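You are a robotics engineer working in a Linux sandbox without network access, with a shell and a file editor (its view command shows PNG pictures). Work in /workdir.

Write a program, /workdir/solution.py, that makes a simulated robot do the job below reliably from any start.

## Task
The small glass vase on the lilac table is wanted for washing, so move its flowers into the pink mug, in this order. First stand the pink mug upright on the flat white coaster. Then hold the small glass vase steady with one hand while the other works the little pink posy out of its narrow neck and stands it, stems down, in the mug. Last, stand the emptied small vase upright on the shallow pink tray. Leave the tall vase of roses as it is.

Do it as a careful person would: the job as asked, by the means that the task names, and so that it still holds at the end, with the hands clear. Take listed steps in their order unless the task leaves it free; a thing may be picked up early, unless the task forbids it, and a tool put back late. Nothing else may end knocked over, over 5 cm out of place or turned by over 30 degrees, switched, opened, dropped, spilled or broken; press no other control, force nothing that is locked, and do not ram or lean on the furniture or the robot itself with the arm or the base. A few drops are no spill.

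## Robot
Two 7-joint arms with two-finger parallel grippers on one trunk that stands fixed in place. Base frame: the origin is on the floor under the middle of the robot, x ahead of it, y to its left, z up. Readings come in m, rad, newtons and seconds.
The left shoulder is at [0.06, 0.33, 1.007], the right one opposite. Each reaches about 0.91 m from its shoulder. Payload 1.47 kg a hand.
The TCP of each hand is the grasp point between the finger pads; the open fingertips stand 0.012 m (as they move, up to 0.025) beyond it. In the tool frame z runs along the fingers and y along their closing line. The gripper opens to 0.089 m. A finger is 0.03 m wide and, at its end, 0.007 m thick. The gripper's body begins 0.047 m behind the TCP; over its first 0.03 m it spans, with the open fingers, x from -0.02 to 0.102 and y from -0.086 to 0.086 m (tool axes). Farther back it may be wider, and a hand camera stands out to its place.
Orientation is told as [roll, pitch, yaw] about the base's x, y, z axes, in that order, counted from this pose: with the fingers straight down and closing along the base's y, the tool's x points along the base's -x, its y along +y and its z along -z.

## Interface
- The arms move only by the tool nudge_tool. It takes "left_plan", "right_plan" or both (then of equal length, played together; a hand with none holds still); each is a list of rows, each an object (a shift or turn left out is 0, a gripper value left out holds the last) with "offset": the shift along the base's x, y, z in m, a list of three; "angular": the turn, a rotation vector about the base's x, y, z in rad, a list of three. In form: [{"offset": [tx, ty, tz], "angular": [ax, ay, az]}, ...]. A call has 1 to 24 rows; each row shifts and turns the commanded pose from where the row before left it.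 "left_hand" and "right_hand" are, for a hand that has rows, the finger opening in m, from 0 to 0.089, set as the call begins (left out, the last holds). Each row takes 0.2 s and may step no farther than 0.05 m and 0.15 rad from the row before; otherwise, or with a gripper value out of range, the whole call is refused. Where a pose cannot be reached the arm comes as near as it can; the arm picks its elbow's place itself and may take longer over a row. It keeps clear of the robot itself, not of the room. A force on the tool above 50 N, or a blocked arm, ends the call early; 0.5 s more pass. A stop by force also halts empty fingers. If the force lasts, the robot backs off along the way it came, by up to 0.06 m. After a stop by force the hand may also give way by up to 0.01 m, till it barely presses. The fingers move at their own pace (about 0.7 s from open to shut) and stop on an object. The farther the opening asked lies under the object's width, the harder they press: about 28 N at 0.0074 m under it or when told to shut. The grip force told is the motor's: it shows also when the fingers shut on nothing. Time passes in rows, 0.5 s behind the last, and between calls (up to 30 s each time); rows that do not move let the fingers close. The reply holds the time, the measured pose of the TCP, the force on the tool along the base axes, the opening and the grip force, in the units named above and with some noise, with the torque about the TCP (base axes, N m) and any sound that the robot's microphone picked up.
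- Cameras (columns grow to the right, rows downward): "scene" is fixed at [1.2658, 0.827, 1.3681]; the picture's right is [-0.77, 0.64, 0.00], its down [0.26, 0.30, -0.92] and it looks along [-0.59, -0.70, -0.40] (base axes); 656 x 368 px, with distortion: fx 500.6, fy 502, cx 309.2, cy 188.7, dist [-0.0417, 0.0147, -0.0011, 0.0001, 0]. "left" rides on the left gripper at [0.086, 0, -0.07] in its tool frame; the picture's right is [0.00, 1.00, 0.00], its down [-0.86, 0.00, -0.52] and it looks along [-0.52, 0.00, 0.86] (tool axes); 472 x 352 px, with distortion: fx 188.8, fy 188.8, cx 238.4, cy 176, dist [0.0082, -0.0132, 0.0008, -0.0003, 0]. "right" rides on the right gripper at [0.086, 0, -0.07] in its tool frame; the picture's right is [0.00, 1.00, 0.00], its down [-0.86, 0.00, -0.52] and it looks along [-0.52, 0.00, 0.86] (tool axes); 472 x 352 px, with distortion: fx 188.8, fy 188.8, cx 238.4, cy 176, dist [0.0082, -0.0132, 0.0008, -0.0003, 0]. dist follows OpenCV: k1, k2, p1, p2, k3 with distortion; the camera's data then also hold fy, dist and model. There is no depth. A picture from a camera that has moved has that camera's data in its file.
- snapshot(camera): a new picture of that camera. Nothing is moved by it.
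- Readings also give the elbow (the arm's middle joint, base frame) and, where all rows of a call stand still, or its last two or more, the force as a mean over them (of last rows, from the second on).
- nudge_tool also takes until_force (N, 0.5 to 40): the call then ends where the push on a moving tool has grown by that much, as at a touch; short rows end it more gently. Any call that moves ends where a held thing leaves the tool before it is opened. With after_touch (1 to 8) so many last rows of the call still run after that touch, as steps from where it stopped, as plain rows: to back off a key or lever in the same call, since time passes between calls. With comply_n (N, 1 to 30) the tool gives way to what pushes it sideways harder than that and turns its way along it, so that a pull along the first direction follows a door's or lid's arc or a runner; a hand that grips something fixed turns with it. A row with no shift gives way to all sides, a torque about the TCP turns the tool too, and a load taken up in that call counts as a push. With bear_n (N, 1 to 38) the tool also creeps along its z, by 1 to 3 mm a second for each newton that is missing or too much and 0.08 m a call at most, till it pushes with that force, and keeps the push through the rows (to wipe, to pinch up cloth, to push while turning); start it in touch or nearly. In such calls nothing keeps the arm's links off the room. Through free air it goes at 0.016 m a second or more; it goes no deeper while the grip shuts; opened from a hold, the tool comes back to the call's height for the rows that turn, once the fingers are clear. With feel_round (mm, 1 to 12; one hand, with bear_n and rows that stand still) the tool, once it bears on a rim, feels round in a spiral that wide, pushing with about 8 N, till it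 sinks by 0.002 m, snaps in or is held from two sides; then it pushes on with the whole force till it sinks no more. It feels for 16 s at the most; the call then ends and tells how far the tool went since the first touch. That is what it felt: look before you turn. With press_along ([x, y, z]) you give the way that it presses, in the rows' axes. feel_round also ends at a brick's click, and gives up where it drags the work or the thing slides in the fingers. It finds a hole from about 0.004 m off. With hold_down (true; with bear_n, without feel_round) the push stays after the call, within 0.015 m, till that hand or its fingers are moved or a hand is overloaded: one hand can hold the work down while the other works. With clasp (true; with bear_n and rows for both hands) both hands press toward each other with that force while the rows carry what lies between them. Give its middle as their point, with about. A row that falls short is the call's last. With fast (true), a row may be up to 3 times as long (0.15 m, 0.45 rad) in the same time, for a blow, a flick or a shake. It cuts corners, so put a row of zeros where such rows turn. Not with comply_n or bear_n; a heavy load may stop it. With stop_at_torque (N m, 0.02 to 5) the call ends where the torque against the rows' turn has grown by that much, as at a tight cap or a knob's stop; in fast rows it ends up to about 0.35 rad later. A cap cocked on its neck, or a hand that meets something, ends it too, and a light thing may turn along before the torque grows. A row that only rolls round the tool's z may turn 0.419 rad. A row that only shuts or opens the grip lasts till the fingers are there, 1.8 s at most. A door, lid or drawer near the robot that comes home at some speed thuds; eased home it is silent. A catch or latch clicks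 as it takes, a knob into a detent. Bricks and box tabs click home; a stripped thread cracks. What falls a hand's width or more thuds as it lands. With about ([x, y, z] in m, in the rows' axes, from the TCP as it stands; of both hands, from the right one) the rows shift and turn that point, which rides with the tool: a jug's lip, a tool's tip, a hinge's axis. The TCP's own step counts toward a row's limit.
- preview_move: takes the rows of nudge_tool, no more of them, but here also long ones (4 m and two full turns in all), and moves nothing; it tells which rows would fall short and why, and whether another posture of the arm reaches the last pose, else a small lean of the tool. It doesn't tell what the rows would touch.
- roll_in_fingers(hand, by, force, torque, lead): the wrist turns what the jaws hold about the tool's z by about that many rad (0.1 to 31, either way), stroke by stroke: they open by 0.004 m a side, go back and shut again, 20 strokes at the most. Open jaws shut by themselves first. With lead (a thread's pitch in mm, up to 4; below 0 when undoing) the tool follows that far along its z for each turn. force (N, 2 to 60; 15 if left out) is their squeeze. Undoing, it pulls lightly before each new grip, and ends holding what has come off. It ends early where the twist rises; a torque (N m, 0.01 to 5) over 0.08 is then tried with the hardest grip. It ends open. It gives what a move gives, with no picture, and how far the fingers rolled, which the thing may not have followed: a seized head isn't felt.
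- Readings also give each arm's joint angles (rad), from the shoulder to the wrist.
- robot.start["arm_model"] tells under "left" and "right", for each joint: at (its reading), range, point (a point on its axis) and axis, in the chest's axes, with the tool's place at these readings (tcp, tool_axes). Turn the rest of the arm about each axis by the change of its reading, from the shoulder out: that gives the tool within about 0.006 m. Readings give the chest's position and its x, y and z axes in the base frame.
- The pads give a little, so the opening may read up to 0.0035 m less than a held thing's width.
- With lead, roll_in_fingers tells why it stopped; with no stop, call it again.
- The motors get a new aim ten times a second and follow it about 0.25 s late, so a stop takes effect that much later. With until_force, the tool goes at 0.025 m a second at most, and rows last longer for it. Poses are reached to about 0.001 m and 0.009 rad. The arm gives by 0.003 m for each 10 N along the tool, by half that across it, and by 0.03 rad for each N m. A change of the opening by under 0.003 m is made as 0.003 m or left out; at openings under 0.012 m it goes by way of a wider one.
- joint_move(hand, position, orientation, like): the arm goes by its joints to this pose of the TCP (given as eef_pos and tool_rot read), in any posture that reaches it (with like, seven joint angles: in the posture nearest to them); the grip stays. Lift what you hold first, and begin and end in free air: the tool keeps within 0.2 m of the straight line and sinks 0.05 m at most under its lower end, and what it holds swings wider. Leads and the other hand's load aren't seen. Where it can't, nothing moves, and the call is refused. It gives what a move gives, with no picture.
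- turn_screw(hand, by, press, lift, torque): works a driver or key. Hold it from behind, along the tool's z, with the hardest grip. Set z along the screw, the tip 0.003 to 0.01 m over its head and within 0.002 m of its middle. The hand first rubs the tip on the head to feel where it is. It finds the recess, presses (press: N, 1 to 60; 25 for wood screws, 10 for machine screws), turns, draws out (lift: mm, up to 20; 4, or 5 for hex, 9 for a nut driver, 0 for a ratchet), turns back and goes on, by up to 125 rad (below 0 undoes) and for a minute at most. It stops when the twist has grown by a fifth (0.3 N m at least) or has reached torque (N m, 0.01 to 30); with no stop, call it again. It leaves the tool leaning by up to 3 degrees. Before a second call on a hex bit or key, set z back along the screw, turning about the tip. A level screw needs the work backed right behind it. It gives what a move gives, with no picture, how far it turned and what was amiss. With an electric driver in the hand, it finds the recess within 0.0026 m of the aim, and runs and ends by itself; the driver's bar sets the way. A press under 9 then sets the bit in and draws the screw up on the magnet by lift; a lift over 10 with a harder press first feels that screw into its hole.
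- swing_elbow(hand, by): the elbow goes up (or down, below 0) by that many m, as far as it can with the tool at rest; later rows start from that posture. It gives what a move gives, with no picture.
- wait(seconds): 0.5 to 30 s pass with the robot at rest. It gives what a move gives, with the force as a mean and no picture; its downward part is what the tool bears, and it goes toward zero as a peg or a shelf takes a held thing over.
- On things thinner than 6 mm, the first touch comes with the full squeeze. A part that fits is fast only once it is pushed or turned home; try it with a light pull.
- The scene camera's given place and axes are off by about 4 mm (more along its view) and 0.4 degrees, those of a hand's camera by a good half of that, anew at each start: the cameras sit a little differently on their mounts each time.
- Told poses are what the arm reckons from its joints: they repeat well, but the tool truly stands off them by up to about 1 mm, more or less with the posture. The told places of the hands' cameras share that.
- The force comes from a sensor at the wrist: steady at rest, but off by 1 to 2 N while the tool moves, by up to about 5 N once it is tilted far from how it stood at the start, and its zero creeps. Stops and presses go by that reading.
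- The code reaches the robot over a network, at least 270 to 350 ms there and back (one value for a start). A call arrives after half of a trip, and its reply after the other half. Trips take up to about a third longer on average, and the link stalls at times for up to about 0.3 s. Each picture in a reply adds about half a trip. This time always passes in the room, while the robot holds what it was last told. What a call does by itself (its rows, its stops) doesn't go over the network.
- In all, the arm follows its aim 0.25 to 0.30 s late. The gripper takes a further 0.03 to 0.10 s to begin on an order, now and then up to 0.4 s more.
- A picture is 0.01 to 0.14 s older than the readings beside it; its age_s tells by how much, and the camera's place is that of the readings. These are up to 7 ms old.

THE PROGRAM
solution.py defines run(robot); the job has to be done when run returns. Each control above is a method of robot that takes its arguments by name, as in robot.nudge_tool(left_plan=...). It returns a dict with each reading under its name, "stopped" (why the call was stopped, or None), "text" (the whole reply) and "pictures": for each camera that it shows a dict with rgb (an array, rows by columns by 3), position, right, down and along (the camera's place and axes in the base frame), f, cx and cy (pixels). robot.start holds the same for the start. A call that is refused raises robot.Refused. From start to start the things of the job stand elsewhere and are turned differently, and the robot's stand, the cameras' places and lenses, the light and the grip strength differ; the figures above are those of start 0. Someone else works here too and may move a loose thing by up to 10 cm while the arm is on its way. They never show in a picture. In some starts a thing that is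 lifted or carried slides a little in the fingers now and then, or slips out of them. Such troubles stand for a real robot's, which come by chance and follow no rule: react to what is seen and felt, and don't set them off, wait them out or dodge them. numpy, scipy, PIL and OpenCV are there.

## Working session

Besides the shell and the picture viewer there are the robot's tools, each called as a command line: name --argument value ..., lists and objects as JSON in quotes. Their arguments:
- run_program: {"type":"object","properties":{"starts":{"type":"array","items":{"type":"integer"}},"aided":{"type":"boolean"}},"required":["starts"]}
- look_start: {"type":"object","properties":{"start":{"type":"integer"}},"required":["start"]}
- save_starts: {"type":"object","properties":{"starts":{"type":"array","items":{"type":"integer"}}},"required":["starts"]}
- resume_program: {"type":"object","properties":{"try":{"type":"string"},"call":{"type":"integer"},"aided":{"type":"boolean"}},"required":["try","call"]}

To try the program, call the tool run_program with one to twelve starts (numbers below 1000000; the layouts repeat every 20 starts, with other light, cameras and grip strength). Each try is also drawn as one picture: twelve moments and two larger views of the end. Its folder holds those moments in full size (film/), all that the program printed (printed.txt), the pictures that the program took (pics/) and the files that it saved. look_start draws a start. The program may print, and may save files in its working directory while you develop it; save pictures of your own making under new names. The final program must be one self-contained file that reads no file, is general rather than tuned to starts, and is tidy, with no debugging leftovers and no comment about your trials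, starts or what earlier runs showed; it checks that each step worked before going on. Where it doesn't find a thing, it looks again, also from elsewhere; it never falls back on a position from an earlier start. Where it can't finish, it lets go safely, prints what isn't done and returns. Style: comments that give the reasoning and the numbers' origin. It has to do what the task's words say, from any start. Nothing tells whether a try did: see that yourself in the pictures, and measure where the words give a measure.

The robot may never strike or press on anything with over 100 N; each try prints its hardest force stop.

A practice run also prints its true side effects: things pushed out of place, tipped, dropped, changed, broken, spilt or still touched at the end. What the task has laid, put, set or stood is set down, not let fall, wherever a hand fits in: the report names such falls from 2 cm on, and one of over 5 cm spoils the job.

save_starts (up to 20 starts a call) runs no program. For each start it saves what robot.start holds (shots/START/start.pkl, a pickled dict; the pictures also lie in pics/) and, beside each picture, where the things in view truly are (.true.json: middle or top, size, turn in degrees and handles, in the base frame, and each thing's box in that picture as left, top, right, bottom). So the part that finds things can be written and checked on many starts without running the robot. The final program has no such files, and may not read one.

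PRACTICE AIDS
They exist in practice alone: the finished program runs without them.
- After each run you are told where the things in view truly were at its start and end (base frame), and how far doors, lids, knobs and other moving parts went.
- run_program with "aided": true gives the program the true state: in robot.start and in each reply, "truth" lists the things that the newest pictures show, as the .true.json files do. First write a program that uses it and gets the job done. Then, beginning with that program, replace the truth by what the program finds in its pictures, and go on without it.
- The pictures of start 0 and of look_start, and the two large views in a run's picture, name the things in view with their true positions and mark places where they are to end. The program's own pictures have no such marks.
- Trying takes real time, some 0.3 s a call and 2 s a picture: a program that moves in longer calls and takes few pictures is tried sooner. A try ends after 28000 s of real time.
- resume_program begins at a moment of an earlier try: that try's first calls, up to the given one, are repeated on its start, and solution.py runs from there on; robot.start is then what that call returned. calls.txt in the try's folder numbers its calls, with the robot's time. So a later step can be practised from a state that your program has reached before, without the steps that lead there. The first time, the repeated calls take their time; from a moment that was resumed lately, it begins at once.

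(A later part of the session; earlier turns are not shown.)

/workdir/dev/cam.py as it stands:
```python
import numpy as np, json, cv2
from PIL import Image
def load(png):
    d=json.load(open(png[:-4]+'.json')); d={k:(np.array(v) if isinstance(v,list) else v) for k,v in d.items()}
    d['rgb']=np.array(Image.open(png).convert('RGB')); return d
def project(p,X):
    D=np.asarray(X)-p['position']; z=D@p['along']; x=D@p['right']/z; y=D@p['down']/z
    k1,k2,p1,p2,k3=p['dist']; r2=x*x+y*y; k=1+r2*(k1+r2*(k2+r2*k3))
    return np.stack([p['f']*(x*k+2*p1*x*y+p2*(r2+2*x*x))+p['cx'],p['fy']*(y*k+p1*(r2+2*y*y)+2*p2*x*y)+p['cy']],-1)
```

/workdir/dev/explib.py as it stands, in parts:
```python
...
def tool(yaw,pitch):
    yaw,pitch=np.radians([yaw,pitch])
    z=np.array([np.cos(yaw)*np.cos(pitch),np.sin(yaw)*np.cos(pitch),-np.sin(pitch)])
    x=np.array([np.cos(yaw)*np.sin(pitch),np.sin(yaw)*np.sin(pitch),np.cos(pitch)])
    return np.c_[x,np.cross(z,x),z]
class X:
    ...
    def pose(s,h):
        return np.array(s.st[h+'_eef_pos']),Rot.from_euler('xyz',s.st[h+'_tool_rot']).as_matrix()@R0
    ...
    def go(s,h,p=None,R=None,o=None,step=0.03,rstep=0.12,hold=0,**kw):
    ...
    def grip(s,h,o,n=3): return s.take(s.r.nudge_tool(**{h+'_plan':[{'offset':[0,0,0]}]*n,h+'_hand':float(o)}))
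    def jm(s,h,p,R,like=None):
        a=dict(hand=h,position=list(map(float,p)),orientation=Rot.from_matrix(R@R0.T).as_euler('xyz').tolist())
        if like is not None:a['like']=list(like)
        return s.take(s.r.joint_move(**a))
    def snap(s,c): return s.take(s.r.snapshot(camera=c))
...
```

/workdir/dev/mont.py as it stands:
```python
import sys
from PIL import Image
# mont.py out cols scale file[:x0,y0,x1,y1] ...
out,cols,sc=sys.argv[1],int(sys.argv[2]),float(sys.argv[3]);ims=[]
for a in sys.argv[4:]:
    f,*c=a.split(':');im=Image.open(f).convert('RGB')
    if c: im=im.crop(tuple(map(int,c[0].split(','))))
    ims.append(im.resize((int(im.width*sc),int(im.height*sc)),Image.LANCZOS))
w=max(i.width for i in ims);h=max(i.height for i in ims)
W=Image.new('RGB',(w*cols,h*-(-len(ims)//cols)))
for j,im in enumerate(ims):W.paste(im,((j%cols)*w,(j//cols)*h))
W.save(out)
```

View /workdir/pics/a.png

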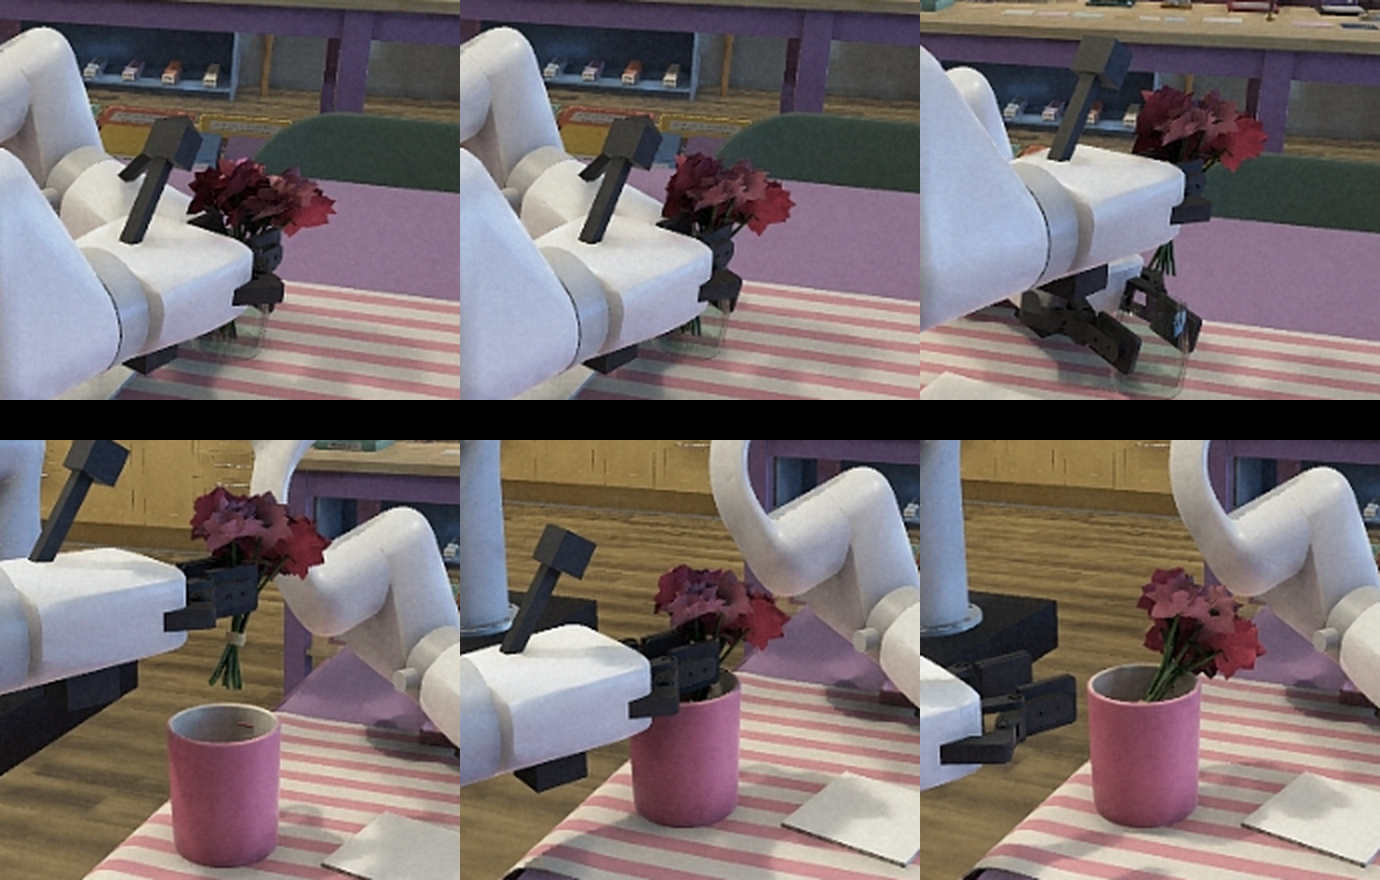

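```bash
cd /workdir/dev; grep -v Gimbal ../runs/007_start12/printed.txt | sed -n 3p | cut -c1-700; cat > grid2.py <<'E'
from cam import *; import glob
out=[]
for f,c in [('005_start7/pics/003_left',(0.75,0.04)),('005_start7/pics/011_left',(0.75,0.04)),('005_start7/pics/008_left',(0.561,-0.098))]:
    p=load('/workdir/runs/'+f+'.png');T=np.array([*c,0]);d=T-p['position'];d[2]=0;d/=np.linalg.norm(d);e=np.array([d[1],-d[0],0]);print(p['position'])
    s=0.0003
    u=np.arange(-0.07,0.07,s);w=np.arange(0.91,0.75,-s)
    X=T+u[None,:,None]*e+w[:,None,None]*np.array([0,0,1])
    uv=project(p,X).astype(np.float32)
    im=cv2.remap(p['rgb'],uv[...,0],uv[...,1],cv2.INTER_CUBIC)
    for a in np.arange(-0.06,0.07,0.02):
        for b in np.arange(0.76,0.91,0.02): cv2.drawMarker(im,(int(round((a+.07)/s)),int(round((.91-b)/s))),(0,0,255),0,9)
    out.append(im)
Image.fromarray(np.hstack(out)).save('/workdir/pics/a.png')
E
python3 grid2.py
cat > e7.py <<'E'
def run(robot):
    x=X(robot);log=open('log.txt','w')
    def P(tag,h='right'):
        t=x.th['pink posy'];u=x.th['small glass vase'];s=x.st;p,R=x.pose(h)
        rel=(R.T@(np.array(t['centre'])-p)*1000).round().astype(int)
        print(tag,'F',s[h+'_force'],'o',s[h+'_opening'],'g',s[h+'_finger_force'],'rel',rel,'yaw',t['yaw'],'tilt',t['tilt'],'vt',u['tilt'],(x.last['stopped'] or '')[:70],file=log,flush=True)
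    v=np.array(x.th['small glass vase']['centre'])
    like=[0.1,0.4,0,1.9,2.2,0.8,-2.3]
    RL=tool(-38,12);RR=tool(62,0);f=RR[:,2]
    gl=np.array([v[0],v[1],0.802])-0.006*RL[:,2];gr=np.array([v[0],v[1],0.846])
    x.jm('left',gl-0.1*RL[:,2]+[0,0,0.15],RL,like=like)
    x.jm('right',gr-0.12*RR[:,2]+[0,0,0.15],RR,like=like)
    x.go('left',gl-0.07*RL[:,2]);x.go('left',gl,step=0.01);x.grip('left',0.05)
    for k,(o,dz) in enumerate([(0.06,-0.005),(0.05,0),(0.05,0),(0.06,-0.005),(0.06,0),(0.04,0)]):
        x.go('right',gr-0.10*f+[0,0,dz],RR,o=o);P('--- start %g %g'%(o,dz))
        x.go('right',gr+[0,0,dz],step=0.005);P('in')
        x.go('right',gr,step=0.003)
        x.grip('right',0.0,2);P('shut')
        x.go('right',gr-0.018*f+[0,0,0.004],step=0.003);P('back')
        x.rel('right',[0,0,0.075],step=0.005);P('out');x.snap('scene')
        x.go('right',gr-0.012*f+[0,0,0.075],step=0.005)
        x.go('right',gr-0.012*f+[0,0,0.002],step=0.005,until_force=4);P('down')
        x.grip('right',0.05,2);x.rel('right',-0.09*f,step=0.008)
    x.grip('left',0.089);x.rel('left',-0.08*RL[:,2])
E
cat explib.py e7.py > ../solution.py
```

```text
{'stopped': None, 'text': 'right hand would fall short: row 3 (row 3: the arm is stretched; short by 0.3 m and 0.0 rad; no clear posture reaches the last pose from here)', 'right hand would fall short': 'row 3 (row 3: the arm is stretched; short by 0.3 m and 0.0 rad; no clear posture reaches the last pose from here)', 'truth': [{'name': 'mug', 'centre': [0.506, -0.014, 0.808], 'size': [0.116, 0.078, 0.095], 'yaw': 86.0, 'tilt': 0, 'foot_top_z': [0.761, 0.856], 'handles': [[0.51, 0.039, 0.816]]}, {'name': 'coaster', 'centre': [0.637, -0.003, 0.763], 'size': [0.095, 0.095, 0.004], 'yaw': -104.0, 'tilt': 0, 'foot_top_z': [0.761, 0.765]}, {'name':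 'small glass vase', 'centre': [0.75, 0.09, 0.795
[0.5417 0.0407 0.863 ]
[0.6741 0.2307 0.8632]
[0.6471 0.2205 0.8631]
```

View /workdir/pics/a.png

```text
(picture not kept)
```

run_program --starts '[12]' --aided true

```text
start 12: the program ran to its end; ended at 177 s after 73 calls; force stops 0; side effects: none; picture: runs/008_start12/film.png
truly, at the start (base frame, m): mug middle [0.506, -0.014, 0.808], turned 86.0 degrees; coaster middle [0.637, -0.003, 0.763], turned -104.0 degrees; small glass vase middle [0.75, 0.09, 0.795], turned -90.0 degrees; pink posy middle [0.75, 0.084, 0.835], turned -90.0 degrees; staff mug top [0.505, -0.032, 0.768], turned 86.0 degrees; nib drying tray middle [0.65, 0.27, 0.768], turned -90.0 degrees
truly, at the end (base frame, m): mug middle [0.506, -0.014, 0.808], turned 86.0 degrees; coaster middle [0.636, -0.003, 0.763], turned -103.0 degrees; small glass vase middle [0.728, 0.107, 0.795], turned -75.0 degrees; pink posy middle [0.799, 0.028, 0.825], turned 103.0 degrees; nib drying tray middle [0.65, 0.282, 0.768], turned -89.0 degrees; lilac table near leaf second support bar middle [0.817, -0.21, 0.691], slid to 0.0 (shut 0.0, open 0.42); lilac table near leaf first support bar middle [0.817, 0.39, 0.691], slid to 0.0 (shut 0.0, open 0.42)
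truly, parts that move: lilac table near leaf first support bar slides from 0 (shut) to 420 (open) mm: 0 at the start, 0 to 0 on the way, 0 at the end; lilac table near leaf second support bar slides from 0 (shut) to 420 (open) mm: 0 at the start, 0 to 0 on the way, 0 at the end
```

```bash
cd /workdir; cat $(ls -d runs/* | tail -1)/log.txt || find . -name log.txt
```

```text
--- start 0.06 -0.005 F [0.3, -0.8, 0.0] o 0.0601 g 0.2 rel [-7  2 94] yaw -90.0 tilt 0 vt 0 
in F [-0.1, -3.0, 0.0] o 0.0601 g 0.0 rel [-6 -1  5] yaw -128.0 tilt 1 vt 0 
shut F [0.3, -0.2, 0.3] o 0.0355 g 27.7 rel [-6  1  6] yaw -132.0 tilt 15 vt 0 
back F [0.1, 0.6, 0.5] o 0.0355 g 27.4 rel [-8 -1 10] yaw -133.0 tilt 4 vt 0 
out F [0.5, -0.8, -0.2] o 0.0351 g 28.4 rel [-8  0 11] yaw -133.0 tilt 3 vt 0 
down F [0.6, -0.8, 0.5] o 0.0351 g 27.6 rel [-7 -1 10] yaw -133.0 tilt 3 vt 0 stopped in row 7 (right hand): the force on the tool changed by as muc
--- start 0.05 0 F [0.5, -2.0, 12.9] o 0.0499 g 0.4 rel [-61  18 -27] yaw -51.0 tilt 75 vt 0 
in F [-16.2, -22.0, 25.5] o 0.0495 g 0.0 rel [-29  33 -52] yaw 23.0 tilt 111 vt 0 
shut F [1.4, -16.4, 23.3] o 0.0293 g 20.8 rel [-26  42 -56] yaw 54.0 tilt 120 vt 1 
back F [7.4, -8.9, 23.5] o 0.0125 g 24.7 rel [-25  43 -55] yaw 73.0 tilt 124 vt 0 
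out F [0.5, -1.1, 3.5] o 0.0 g 22.2 rel [-22  46 -58] yaw 95.0 tilt 124 vt 0 stopped in row 1 (right hand): the held thing left the tool; the comma
down F [0.8, -0.8, 1.1] o 0.0 g 21.7 rel [-34  62 -45] yaw 76.0 tilt 117 vt 0 stopped in row 15 (right hand): the force on the tool changed by as mu
--- start 0.05 0 F [0.6, -0.9, 0.2] o 0.0495 g 0.2 rel [-22  67  43] yaw 81.0 tilt 126 vt 0 
in F [0.3, -1.0, 0.4] o 0.0495 g 0.1 rel [-21  68 -33] yaw 96.0 tilt 166 vt 0 
shut F [0.3, -0.7, 0.4] o 0.0 g 20.7 rel [-21  68 -31] yaw 99.0 tilt 165 vt 0 
back F [0.6, -0.8, 0.1] o 0.0 g 21.2 rel [-25  69 -13] yaw 99.0 tilt 165 vt 0 
out F [0.3, -1.0, 0.3] o 0.0 g 21.4 rel [-100   69  -14] yaw 99.0 tilt 165 vt 0 
down F [0.4, -0.8, 0.6] o 0.0 g 21.2 rel [-24  69 -20] yaw 99.0 tilt 165 vt 0 
--- start 0.06 -0.005 F [0.3, -0.7, 0.6] o 0.0605 g 0.1 rel [-15  69  69] yaw 99.0 tilt 165 vt 0 
in F [-10.3, -9.7, 3.4] o 0.0624 g 5.8 rel [-15  68 -28] yaw 99.0 tilt 165 vt 1 
shut F [-3.0, -1.1, 9.4] o 0.0 g 21.6 rel [-31  69 -37] yaw 101.0 tilt 165 vt 27 
back F [2.4, 6.1, 10.6] o 0.0 g 21.7 rel [-30  73 -20] yaw 103.0 tilt 165 vt 26 
out F [0.4, -0.9, 0.3] o 0.0 g 21.9 rel [-91  71 -11] yaw 103.0 tilt 165 vt 23 
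down F [0.5, -1.0, 2.9] o 0.0 g 22.1 rel [-26  70 -18] yaw 103.0 tilt 165 vt 23 
--- start 0.06 0 F [0.5, -0.8, 0.5] o 0.0597 g 0.0 rel [-21  71  70] yaw 103.0 tilt 165 vt 4 
in F [0.5, -0.9, 0.1] o 0.0597 g 0.1 rel [-21  71 -30] yaw 103.0 tilt 165 vt 4 
shut F [-3.7, -0.4, 10.4] o 0.0 g 22.4 rel [-30  72 -35] yaw 103.0 tilt 165 vt 28 
back F [0.6, -0.8, 0.6] o 0.0 g 21.0 rel [-31  73 -27] yaw 104.0 tilt 165 vt 28 stopped in row 5 (right hand): the held thing left the tool; the comma
out F [0.4, -0.8, 0.2] o 0.0 g 22.1 rel [-105   73  -29] yaw 104.0 tilt 165 vt 28 
down F [0.6, -1.1, 1.7] o 0.0 g 21.5 rel [-30  71 -22] yaw 104.0 tilt 165 vt 28 stopped in row 15 (right hand): the force on the tool changed by as mu
--- start 0.04 0 F [0.5, -0.9, 0.6] o 0.0402 g 0.0 rel [-20  71  69] yaw 104.0 tilt 165 vt 26 
in F [0.4, -1.0, 0.2] o 0.0402 g 0.1 rel [-20  71 -31] yaw 104.0 tilt 165 vt 26 
shut F [-3.1, -3.0, 10.5] o 0.0 g 21.6 rel [-32  73 -34] yaw 103.0 tilt 165 vt 31 
back F [0.8, -0.7, 0.7] o 0.0 g 22.6 rel [-31  75 -23] yaw 103.0 tilt 165 vt 29 stopped in row 7 (right hand): the held thing left the tool; the comma
out F [0.5, -1.1, 0.3] o 0.0 g 22.9 rel [-106   74  -25] yaw 103.0 tilt 165 vt 29 
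down F [1.4, -0.8, 1.4] o 0.0 g 22.7 rel [-31  73 -22] yaw 103.0 tilt 165 vt 29 stopped in row 15 (right hand): the force on the tool changed by as mu
```

```bash
cd /workdir/dev; grep -n snapshot ../runs/008_start12/calls.txt | head -1; cat > e8.py <<'E'
def run(robot):
    x=X(robot);log=open('log.txt','w');h='right'
    x.snap('scene')
    def P(tag,h='right'):
        t=x.th['pink posy'];u=x.th['mug'];s=x.st;p,R=x.pose(h)
        rel=(R.T@(np.array(t['centre'])-[m[0],m[1],0.835])*1000).round().astype(int)
        print(tag,'F',s[h+'_force'],'o',s[h+'_opening'],'relmug',rel,'yaw',t['yaw'],'tilt',t['tilt'],'mug',u['centre'][:2],(x.last['stopped'] or '')[:70],file=log,flush=True)
    m=np.array(x.th['staff mug']['top']);RR=tool(62,0);f=RR[:,2]
    g=np.array([m[0],m[1],0.873])-0.010*f
    x.rel(h,[0,0,0.03]);x.go(h,g+[0,0,0.085],RR,step=0.02);P('over')
    for k in range(4):
        x.go(h,g,step=0.004,until_force=3);P('--- in')
        for o in [0.04,0.05,0.06,0.07,0.08,0.089][::[1,1,-9,-9][k]]:
            x.grip(h,o,1);P(o)
        x.go(h,g-[0,0,0.03],step=0.003);P('low')
        x.rel(h,-0.08*f,step=0.005);P('out');x.snap('scene')
        x.go(h,g-[0,0,0.03],step=0.005);P('re-in')
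        x.go(h,g,step=0.003);P('forked')
        x.grip(h,0.0,2);P('shut')
        x.rel(h,[0,0,0.02],step=0.005);P('up')
    x.grip(h,0.089)
E
cat explib.py e8.py > ../solution.py
```

```text
12:12 30.4 s snapshot
```

resume_program --try "008_start12" --call 12 --aided true

```text
start 12: the program ran to its end; ended at 142 s after 50 calls; force stops 0; side effects: bud vase is still touched; picture: runs/009_start12/film.png
truly, at the start (base frame, m): mug middle [0.506, -0.014, 0.808], turned 86.0 degrees; coaster middle [0.637, -0.003, 0.763], turned -104.0 degrees; small glass vase middle [0.75, 0.09, 0.795], turned -90.0 degrees; pink posy middle [0.75, 0.084, 0.835], turned -90.0 degrees; staff mug top [0.505, -0.032, 0.768], turned 86.0 degrees; nib drying tray middle [0.65, 0.27, 0.768], turned -90.0 degrees
truly, at the end (base frame, m): mug middle [0.506, -0.01, 0.808], turned 83.0 degrees; coaster middle [0.637, -0.003, 0.763], turned -104.0 degrees; small glass vase middle [0.75, 0.09, 0.795], turned -90.0 degrees; pink posy middle [0.509, -0.019, 0.838], turned -101.0 degrees; staff mug top [0.503, -0.028, 0.768], turned 83.0 degrees; nib drying tray middle [0.65, 0.27, 0.768], turned -90.0 degrees; lilac table near leaf first support bar middle [0.817, 0.39, 0.691], slid to 0.0 (shut 0.0, open 0.42); lilac table near leaf second support bar middle [0.817, -0.21, 0.691], slid to 0.0 (shut 0.0, open 0.42)
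truly, parts that move: lilac table near leaf first support bar slides from 0 (shut) to 420 (open) mm: 0 at the start, 0 to 0 on the way, 0 at the end; lilac table near leaf second support bar slides from 0 (shut) to 420 (open) mm: 0 at the start, 0 to 0 on the way, 0 at the end
```

```bash
cd /workdir; d=$(ls -d runs/* | tail -1); cat $d/log.txt; f=($(ls $d/pics/*scene.png | tail -4)); c=:190,130,370,330;python3 dev/mont.py pics/a.png 4 1.6 ${f[0]}$c ${f[1]}$c ${f[2]}$c ${f[3]}$c
```

```text
over F [0.7, -0.6, 0.1] o 0.0351 relmug [115  -1   0] yaw -133.0 tilt 3 mug [0.506, -0.014] 
--- in F [0.4, -0.8, 0.2] o 0.0351 relmug [32 -1  0] yaw -133.0 tilt 3 mug [0.506, -0.014] 
0.04 F [0.3, -0.8, 0.2] o 0.0402 relmug [29  2  3] yaw -128.0 tilt 7 mug [0.506, -0.014] 
0.05 F [0.3, -0.9, 0.2] o 0.0499 relmug [29 -1  3] yaw -129.0 tilt 8 mug [0.506, -0.014] 
0.06 F [0.3, -0.9, 0.2] o 0.0601 relmug [29 -2  0] yaw -130.0 tilt 8 mug [0.506, -0.014] 
0.07 F [0.4, -1.0, 0.2] o 0.0698 relmug [27 -4 -3] yaw -131.0 tilt 8 mug [0.506, -0.014] 
0.08 F [0.3, -0.9, 0.3] o 0.0803 relmug [24 -7 -5] yaw -130.0 tilt 6 mug [0.506, -0.014] 
0.089 F [0.3, -0.9, 0.6] o 0.0889 relmug [  3 -12  -2] yaw -125.0 tilt 5 mug [0.506, -0.014] 
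low F [0.3, -0.7, 0.6] o 0.0889 relmug [ 3 -9 -2] yaw -125.0 tilt 2 mug [0.506, -0.014] 
out F [0.3, -1.0, 0.3] o 0.0889 relmug [ 3 -9 -2] yaw -125.0 tilt 2 mug [0.506, -0.014] 
re-in F [0.3, -0.9, 0.3] o 0.0889 relmug [ 3 -9 -2] yaw -125.0 tilt 2 mug [0.506, -0.014] 
forked F [0.4, -0.7, 0.2] o 0.0889 relmug [  3 -10  -2] yaw -125.0 tilt 4 mug [0.506, -0.014] 
shut F [0.5, -0.9, 0.2] o 0.0706 relmug [ 2 -4  8] yaw -111.0 tilt 5 mug [0.506, -0.014] 
up F [0.5, -0.7, 0.3] o 0.0706 relmug [22 -5  9] yaw -111.0 tilt 5 mug [0.506, -0.014] 
--- in F [0.4, -1.2, 0.8] o 0.0706 relmug [ 2 -5  9] yaw -111.0 tilt 5 mug [0.506, -0.014] 
0.04 F [0.5, -0.8, 1.4] o 0.0706 relmug [ 2 -5  9] yaw -111.0 tilt 5 mug [0.506, -0.014] 
0.05 F [0.6, -0.9, 1.3] o 0.0706 relmug [ 2 -5  9] yaw -111.0 tilt 5 mug [0.506, -0.014] 
0.06 F [0.6, -0.8, 1.3] o 0.0706 relmug [ 2 -5  9] yaw -111.0 tilt 5 mug [0.506, -0.014] 
0.07 F [0.4, -0.9, 0.6] o 0.0733 relmug [ 3 -5  9] yaw -110.0 tilt 5 mug [0.506, -0.014] 
0.08 F [0.5, -0.7, 0.5] o 0.0796 relmug [ 4 -5  9] yaw -110.0 tilt 5 mug [0.506, -0.014] 
0.089 F [0.5, -0.7, 0.5] o 0.0885 relmug [ 4 -5  9] yaw -110.0 tilt 5 mug [0.506, -0.014] 
low F [0.4, -0.8, 0.6] o 0.0885 relmug [ 4 -5  9] yaw -110.0 tilt 5 mug [0.506, -0.014] 
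out F [0.3, -0.8, 0.4] o 0.0885 relmug [ 4 -5  9] yaw -110.0 tilt 5 mug [0.506, -0.014] 
re-in F [0.6, -0.9, 0.5] o 0.0885 relmug [ 4 -5  9] yaw -110.0 tilt 5 mug [0.506, -0.014] 
forked F [0.5, -0.6, 0.3] o 0.0885 relmug [ 4 -5  9] yaw -110.0 tilt 5 mug [0.506, -0.014] 
shut F [0.2, -1.1, 0.6] o 0.0698 relmug [ 4 -4 10] yaw -109.0 tilt 5 mug [0.506, -0.014] 
up F [0.3, -0.9, -0.1] o 0.0698 relmug [24 -4 10] yaw -109.0 tilt 5 mug [0.506, -0.014] 
--- in F [0.4, -0.8, 0.3] o 0.0698 relmug [ 4 -3 11] yaw -109.0 tilt 5 mug [0.506, -0.014] 
0.089 F [0.6, -0.7, 0.5] o 0.0889 relmug [ 4 -4 10] yaw -110.0 tilt 5 mug [0.506, -0.014] 
low F [0.3, -0.9, 0.4] o 0.0889 relmug [ 4 -4 10] yaw -110.0 tilt 5 mug [0.506, -0.014] 
out F [0.4, -0.8, 0.5] o 0.0889 relmug [ 4 -4 10] yaw -110.0 tilt 5 mug [0.506, -0.014] 
re-in F [0.3, -0.7, 0.3] o 0.0889 relmug [ 4 -4 10] yaw -110.0 tilt 5 mug [0.506, -0.014] 
forked F [0.3, -0.9, 0.3] o 0.0889 relmug [ 4 -4 10] yaw -110.0 tilt 5 mug [0.506, -0.014] 
shut F [0.3, -1.0, 0.3] o 0.069 relmug [ 4 -5 11] yaw -109.0 tilt 5 mug [0.506, -0.014] 
up F [0.5, -0.9, 0.0] o 0.069 relmug [24 -5 12] yaw -109.0 tilt 5 mug [0.506, -0.014] 
--- in F [0.3, -0.9, 0.4] o 0.069 relmug [ 4 -4 12] yaw -109.0 tilt 5 mug [0.506, -0.014] 
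0.089 F [0.4, -0.7, 0.6] o 0.0889 relmug [ 4 -3 13] yaw -108.0 tilt 6 mug [0.506, -0.014] 
low F [0.5, -0.9, 0.7] o 0.0889 relmug [ 4 -3 13] yaw -107.0 tilt 6 mug [0.506, -0.014] 
out F [0.6, -0.8, 0.4] o 0.0889 relmug [ 4 -3 13] yaw -107.0 tilt 6 mug [0.506, -0.014] 
re-in F [0.3, -1.0, 0.6] o 0.0889 relmug [ 4 -3 13] yaw -107.0 tilt 6 mug [0.506, -0.014] 
forked F [0.4, -1.1, 0.3] o 0.0889 relmug [ 4 -3 13] yaw -107.0 tilt 6 mug [0.506, -0.014] 
shut F [0.3, -1.0, 0.1] o 0.0651 relmug [ 4 -6 15] yaw -113.0 tilt 8 mug [0.506, -0.01] 
up F [0.5, -0.7, -0.1] o 0.0651 relmug [25 -7 15] yaw -113.0 tilt 8 mug [0.506, -0.01] 
```

View /workdir/pics/a.png

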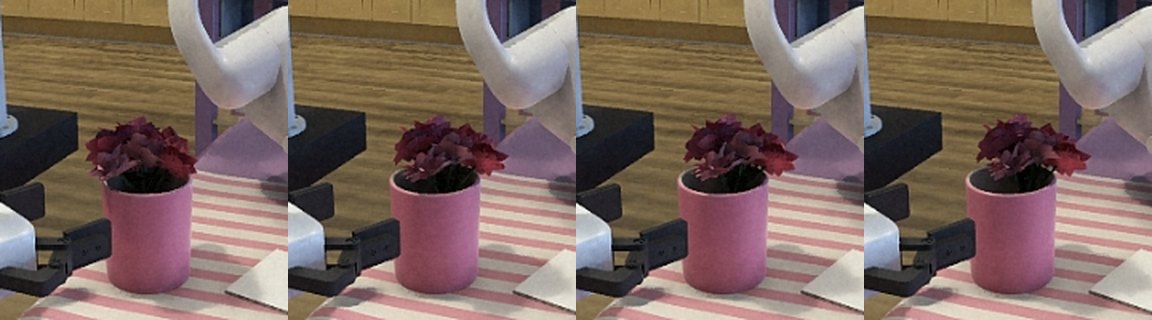

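```bash
cd /workdir/dev; cat > e9.py <<'E'
def run(robot):
    x=X(robot);log=open('log.txt','w')
    def P(tag,h='right'):
        t=x.th['pink posy'];s=x.st
        print(tag,'o',s[h+'_opening'],(np.array(t['centre'])*1000-v*1000).round().astype(int),'yaw',t['yaw'],'tilt',t['tilt'],'STOP' if x.last['stopped'] else '',end=' | ',file=log,flush=True)
    v=np.array(x.th['small glass vase']['centre']);v[2]=0.835
    h='right';x.jm(h,[0.55,-0.2,1.05],tool(20,55),like=[0.3,0,0,1.8,0.3,0.6,-0.3])
    for yaw in [-20,0,-40,20,40,60,80,100]:
        R=tool(yaw,50);c=np.array(x.th['pink posy']['centre']);g=np.array([c[0],c[1],0.876])
        x.go(h,g-0.09*R[:,2],R,o=0.089);P('yaw %d'%yaw)
        x.go(h,g,step=0.004,until_force=2);P('in %.3f'%x.pose(h)[0][2])
        x.go(h,g-0.09*R[:,2],step=0.01);print(file=log)
    for yaw in [100,60,20,-20]:
        R=tool(yaw,50);c=np.array(x.th['pink posy']['centre']);g=np.array([c[0],c[1],0.876])
        x.go(h,g-0.09*R[:,2],R,o=0.089);P('yaw %d'%yaw)
        x.go(h,g,step=0.004,until_force=2);P('in %.3f'%x.pose(h)[0][2])
        x.grip(h,0.0);P('shut');x.rel(h,[0,0,0.015],step=0.005);P('up');x.snap('scene');x.rel(h,[0,0,-0.015],step=0.005)
        x.grip(h,0.089)
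        x.go(h,g-0.09*R[:,2],step=0.01);print(file=log)
E
cat explib.py e9.py > ../solution.py
```

```text
(no output)
```

run_program --starts '[11]' --aided true

```text
start 11: the program ran to its end; ended at 145 s after 57 calls; force stops 0; side effects: none; picture: runs/010_start11/film.png
truly, at the start (base frame, m): mug middle [0.522, 0.062, 0.809], turned 80.0 degrees; coaster middle [0.886, -0.115, 0.763], turned -97.0 degrees; small glass vase middle [0.75, -0.06, 0.795], turned -90.0 degrees; pink posy middle [0.75, -0.066, 0.835], turned -90.0 degrees; staff mug top [0.519, 0.045, 0.768], turned 80.0 degrees; nib drying tray middle [0.65, 0.12, 0.768], turned -90.0 degrees
truly, at the end (base frame, m): mug middle [0.522, 0.062, 0.809], turned 80.0 degrees; coaster middle [0.886, -0.115, 0.763], turned -97.0 degrees; small glass vase middle [0.763, -0.05, 0.795], turned -89.0 degrees; pink posy middle [0.743, -0.087, 0.791], turned -111.0 degrees; staff mug top [0.519, 0.045, 0.768], turned 80.0 degrees; nib drying tray middle [0.65, 0.12, 0.768], turned -90.0 degrees; lilac table near leaf first support bar middle [0.817, 0.24, 0.691], slid to 0.0 (shut 0.0, open 0.42)
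truly, parts that move: lilac table near leaf first support bar slides from 0 (shut) to 420 (open) mm: 0 at the start, 0 to 0 on the way, 0 at the end; lilac table near leaf second support bar slides from 0 (shut) to 420 (open) mm: 0 at the start, 0 to 0 on the way, 0 at the end
```

```bash
cd /workdir; d=$(ls -d runs/* | tail -1); cat $d/log.txt; f=($(ls $d/pics/*scene.png | tail -4)); c=:200,110,380,290;python3 dev/mont.py pics/a.png 4 1.8 ${f[0]}$c ${f[1]}$c ${f[2]}$c ${f[3]}$c
```

```text
yaw -20 o 0.089 [ 0 -6  0] yaw -90.0 tilt 0  | in 0.893 o 0.0893 [  1 -10   0] yaw -90.0 tilt 2 STOP | 
yaw 0 o 0.089 [-5 -9  0] yaw -90.0 tilt 0  | in 0.882 o 0.0893 [  7 -15   1] yaw -89.0 tilt 4 STOP | 
yaw -40 o 0.089 [  0 -14   0] yaw -89.0 tilt 0  | in 0.886 o 0.089 [  2 -15   0] yaw -95.0 tilt 0 STOP | 
yaw 20 o 0.089 [  2 -15   0] yaw -95.0 tilt 0  | in 0.901 o 0.089 [  9 -21   0] yaw -95.0 tilt 2 STOP | 
yaw 40 o 0.089 [  9 -19   0] yaw -95.0 tilt 0  | in 0.898 o 0.089 [ 11 -15   0] yaw -94.0 tilt 0 STOP | 
yaw 60 o 0.089 [ 11 -15   0] yaw -94.0 tilt 0  | in 0.890 o 0.089 [ 14 -12   0] yaw -99.0 tilt 0 STOP | 
yaw 80 o 0.089 [ 14 -13   0] yaw -100.0 tilt 0  | in 0.882 o 0.089 [12 -7  0] yaw -99.0 tilt 1 STOP | 
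yaw 100 o 0.089 [11 -6  0] yaw -99.0 tilt 0  | in 0.880 o 0.0893 [ 5 -2  0] yaw -90.0 tilt 1 STOP | 
yaw 100 o 0.089 [ 4 -4  0] yaw -89.0 tilt 0  | in 0.877 o 0.0893 [1 2 2] yaw -87.0 tilt 7 STOP | shut o 0.0819 [1 3 1] yaw -88.0 tilt 7  | up o 0.0819 [ 1  3 15] yaw -88.0 tilt 7  | 
yaw 60 o 0.0896 [-17 -68  69] yaw -125.0 tilt 17  | in 0.930 o 0.0896 [ -9 -52  54] yaw -125.0 tilt 22 STOP | shut o 0.0829 [ -8 -51  52] yaw -126.0 tilt 21  | up o 0.0829 [ -8 -50  67] yaw -126.0 tilt 21  | 
yaw 20 o 0.0896 [-56 -69  61] yaw -176.0 tilt 29  | in 0.876 o 0.0896 [ -1 -49  -8] yaw -176.0 tilt 29  | shut o 0.0858 [  0 -48 -10] yaw -177.0 tilt 29  | up o 0.0858 [  0 -49   6] yaw -177.0 tilt 29  | 
yaw -20 o 0.089 [ -7 -27 -44] yaw -111.0 tilt 75  | in 0.877 o 0.089 [ -7 -27 -44] yaw -111.0 tilt 75  | shut o 0.0 [ -7 -27 -44] yaw -111.0 tilt 75  | up o 0.0 [ -7 -27 -44] yaw -111.0 tilt 75  | 
```

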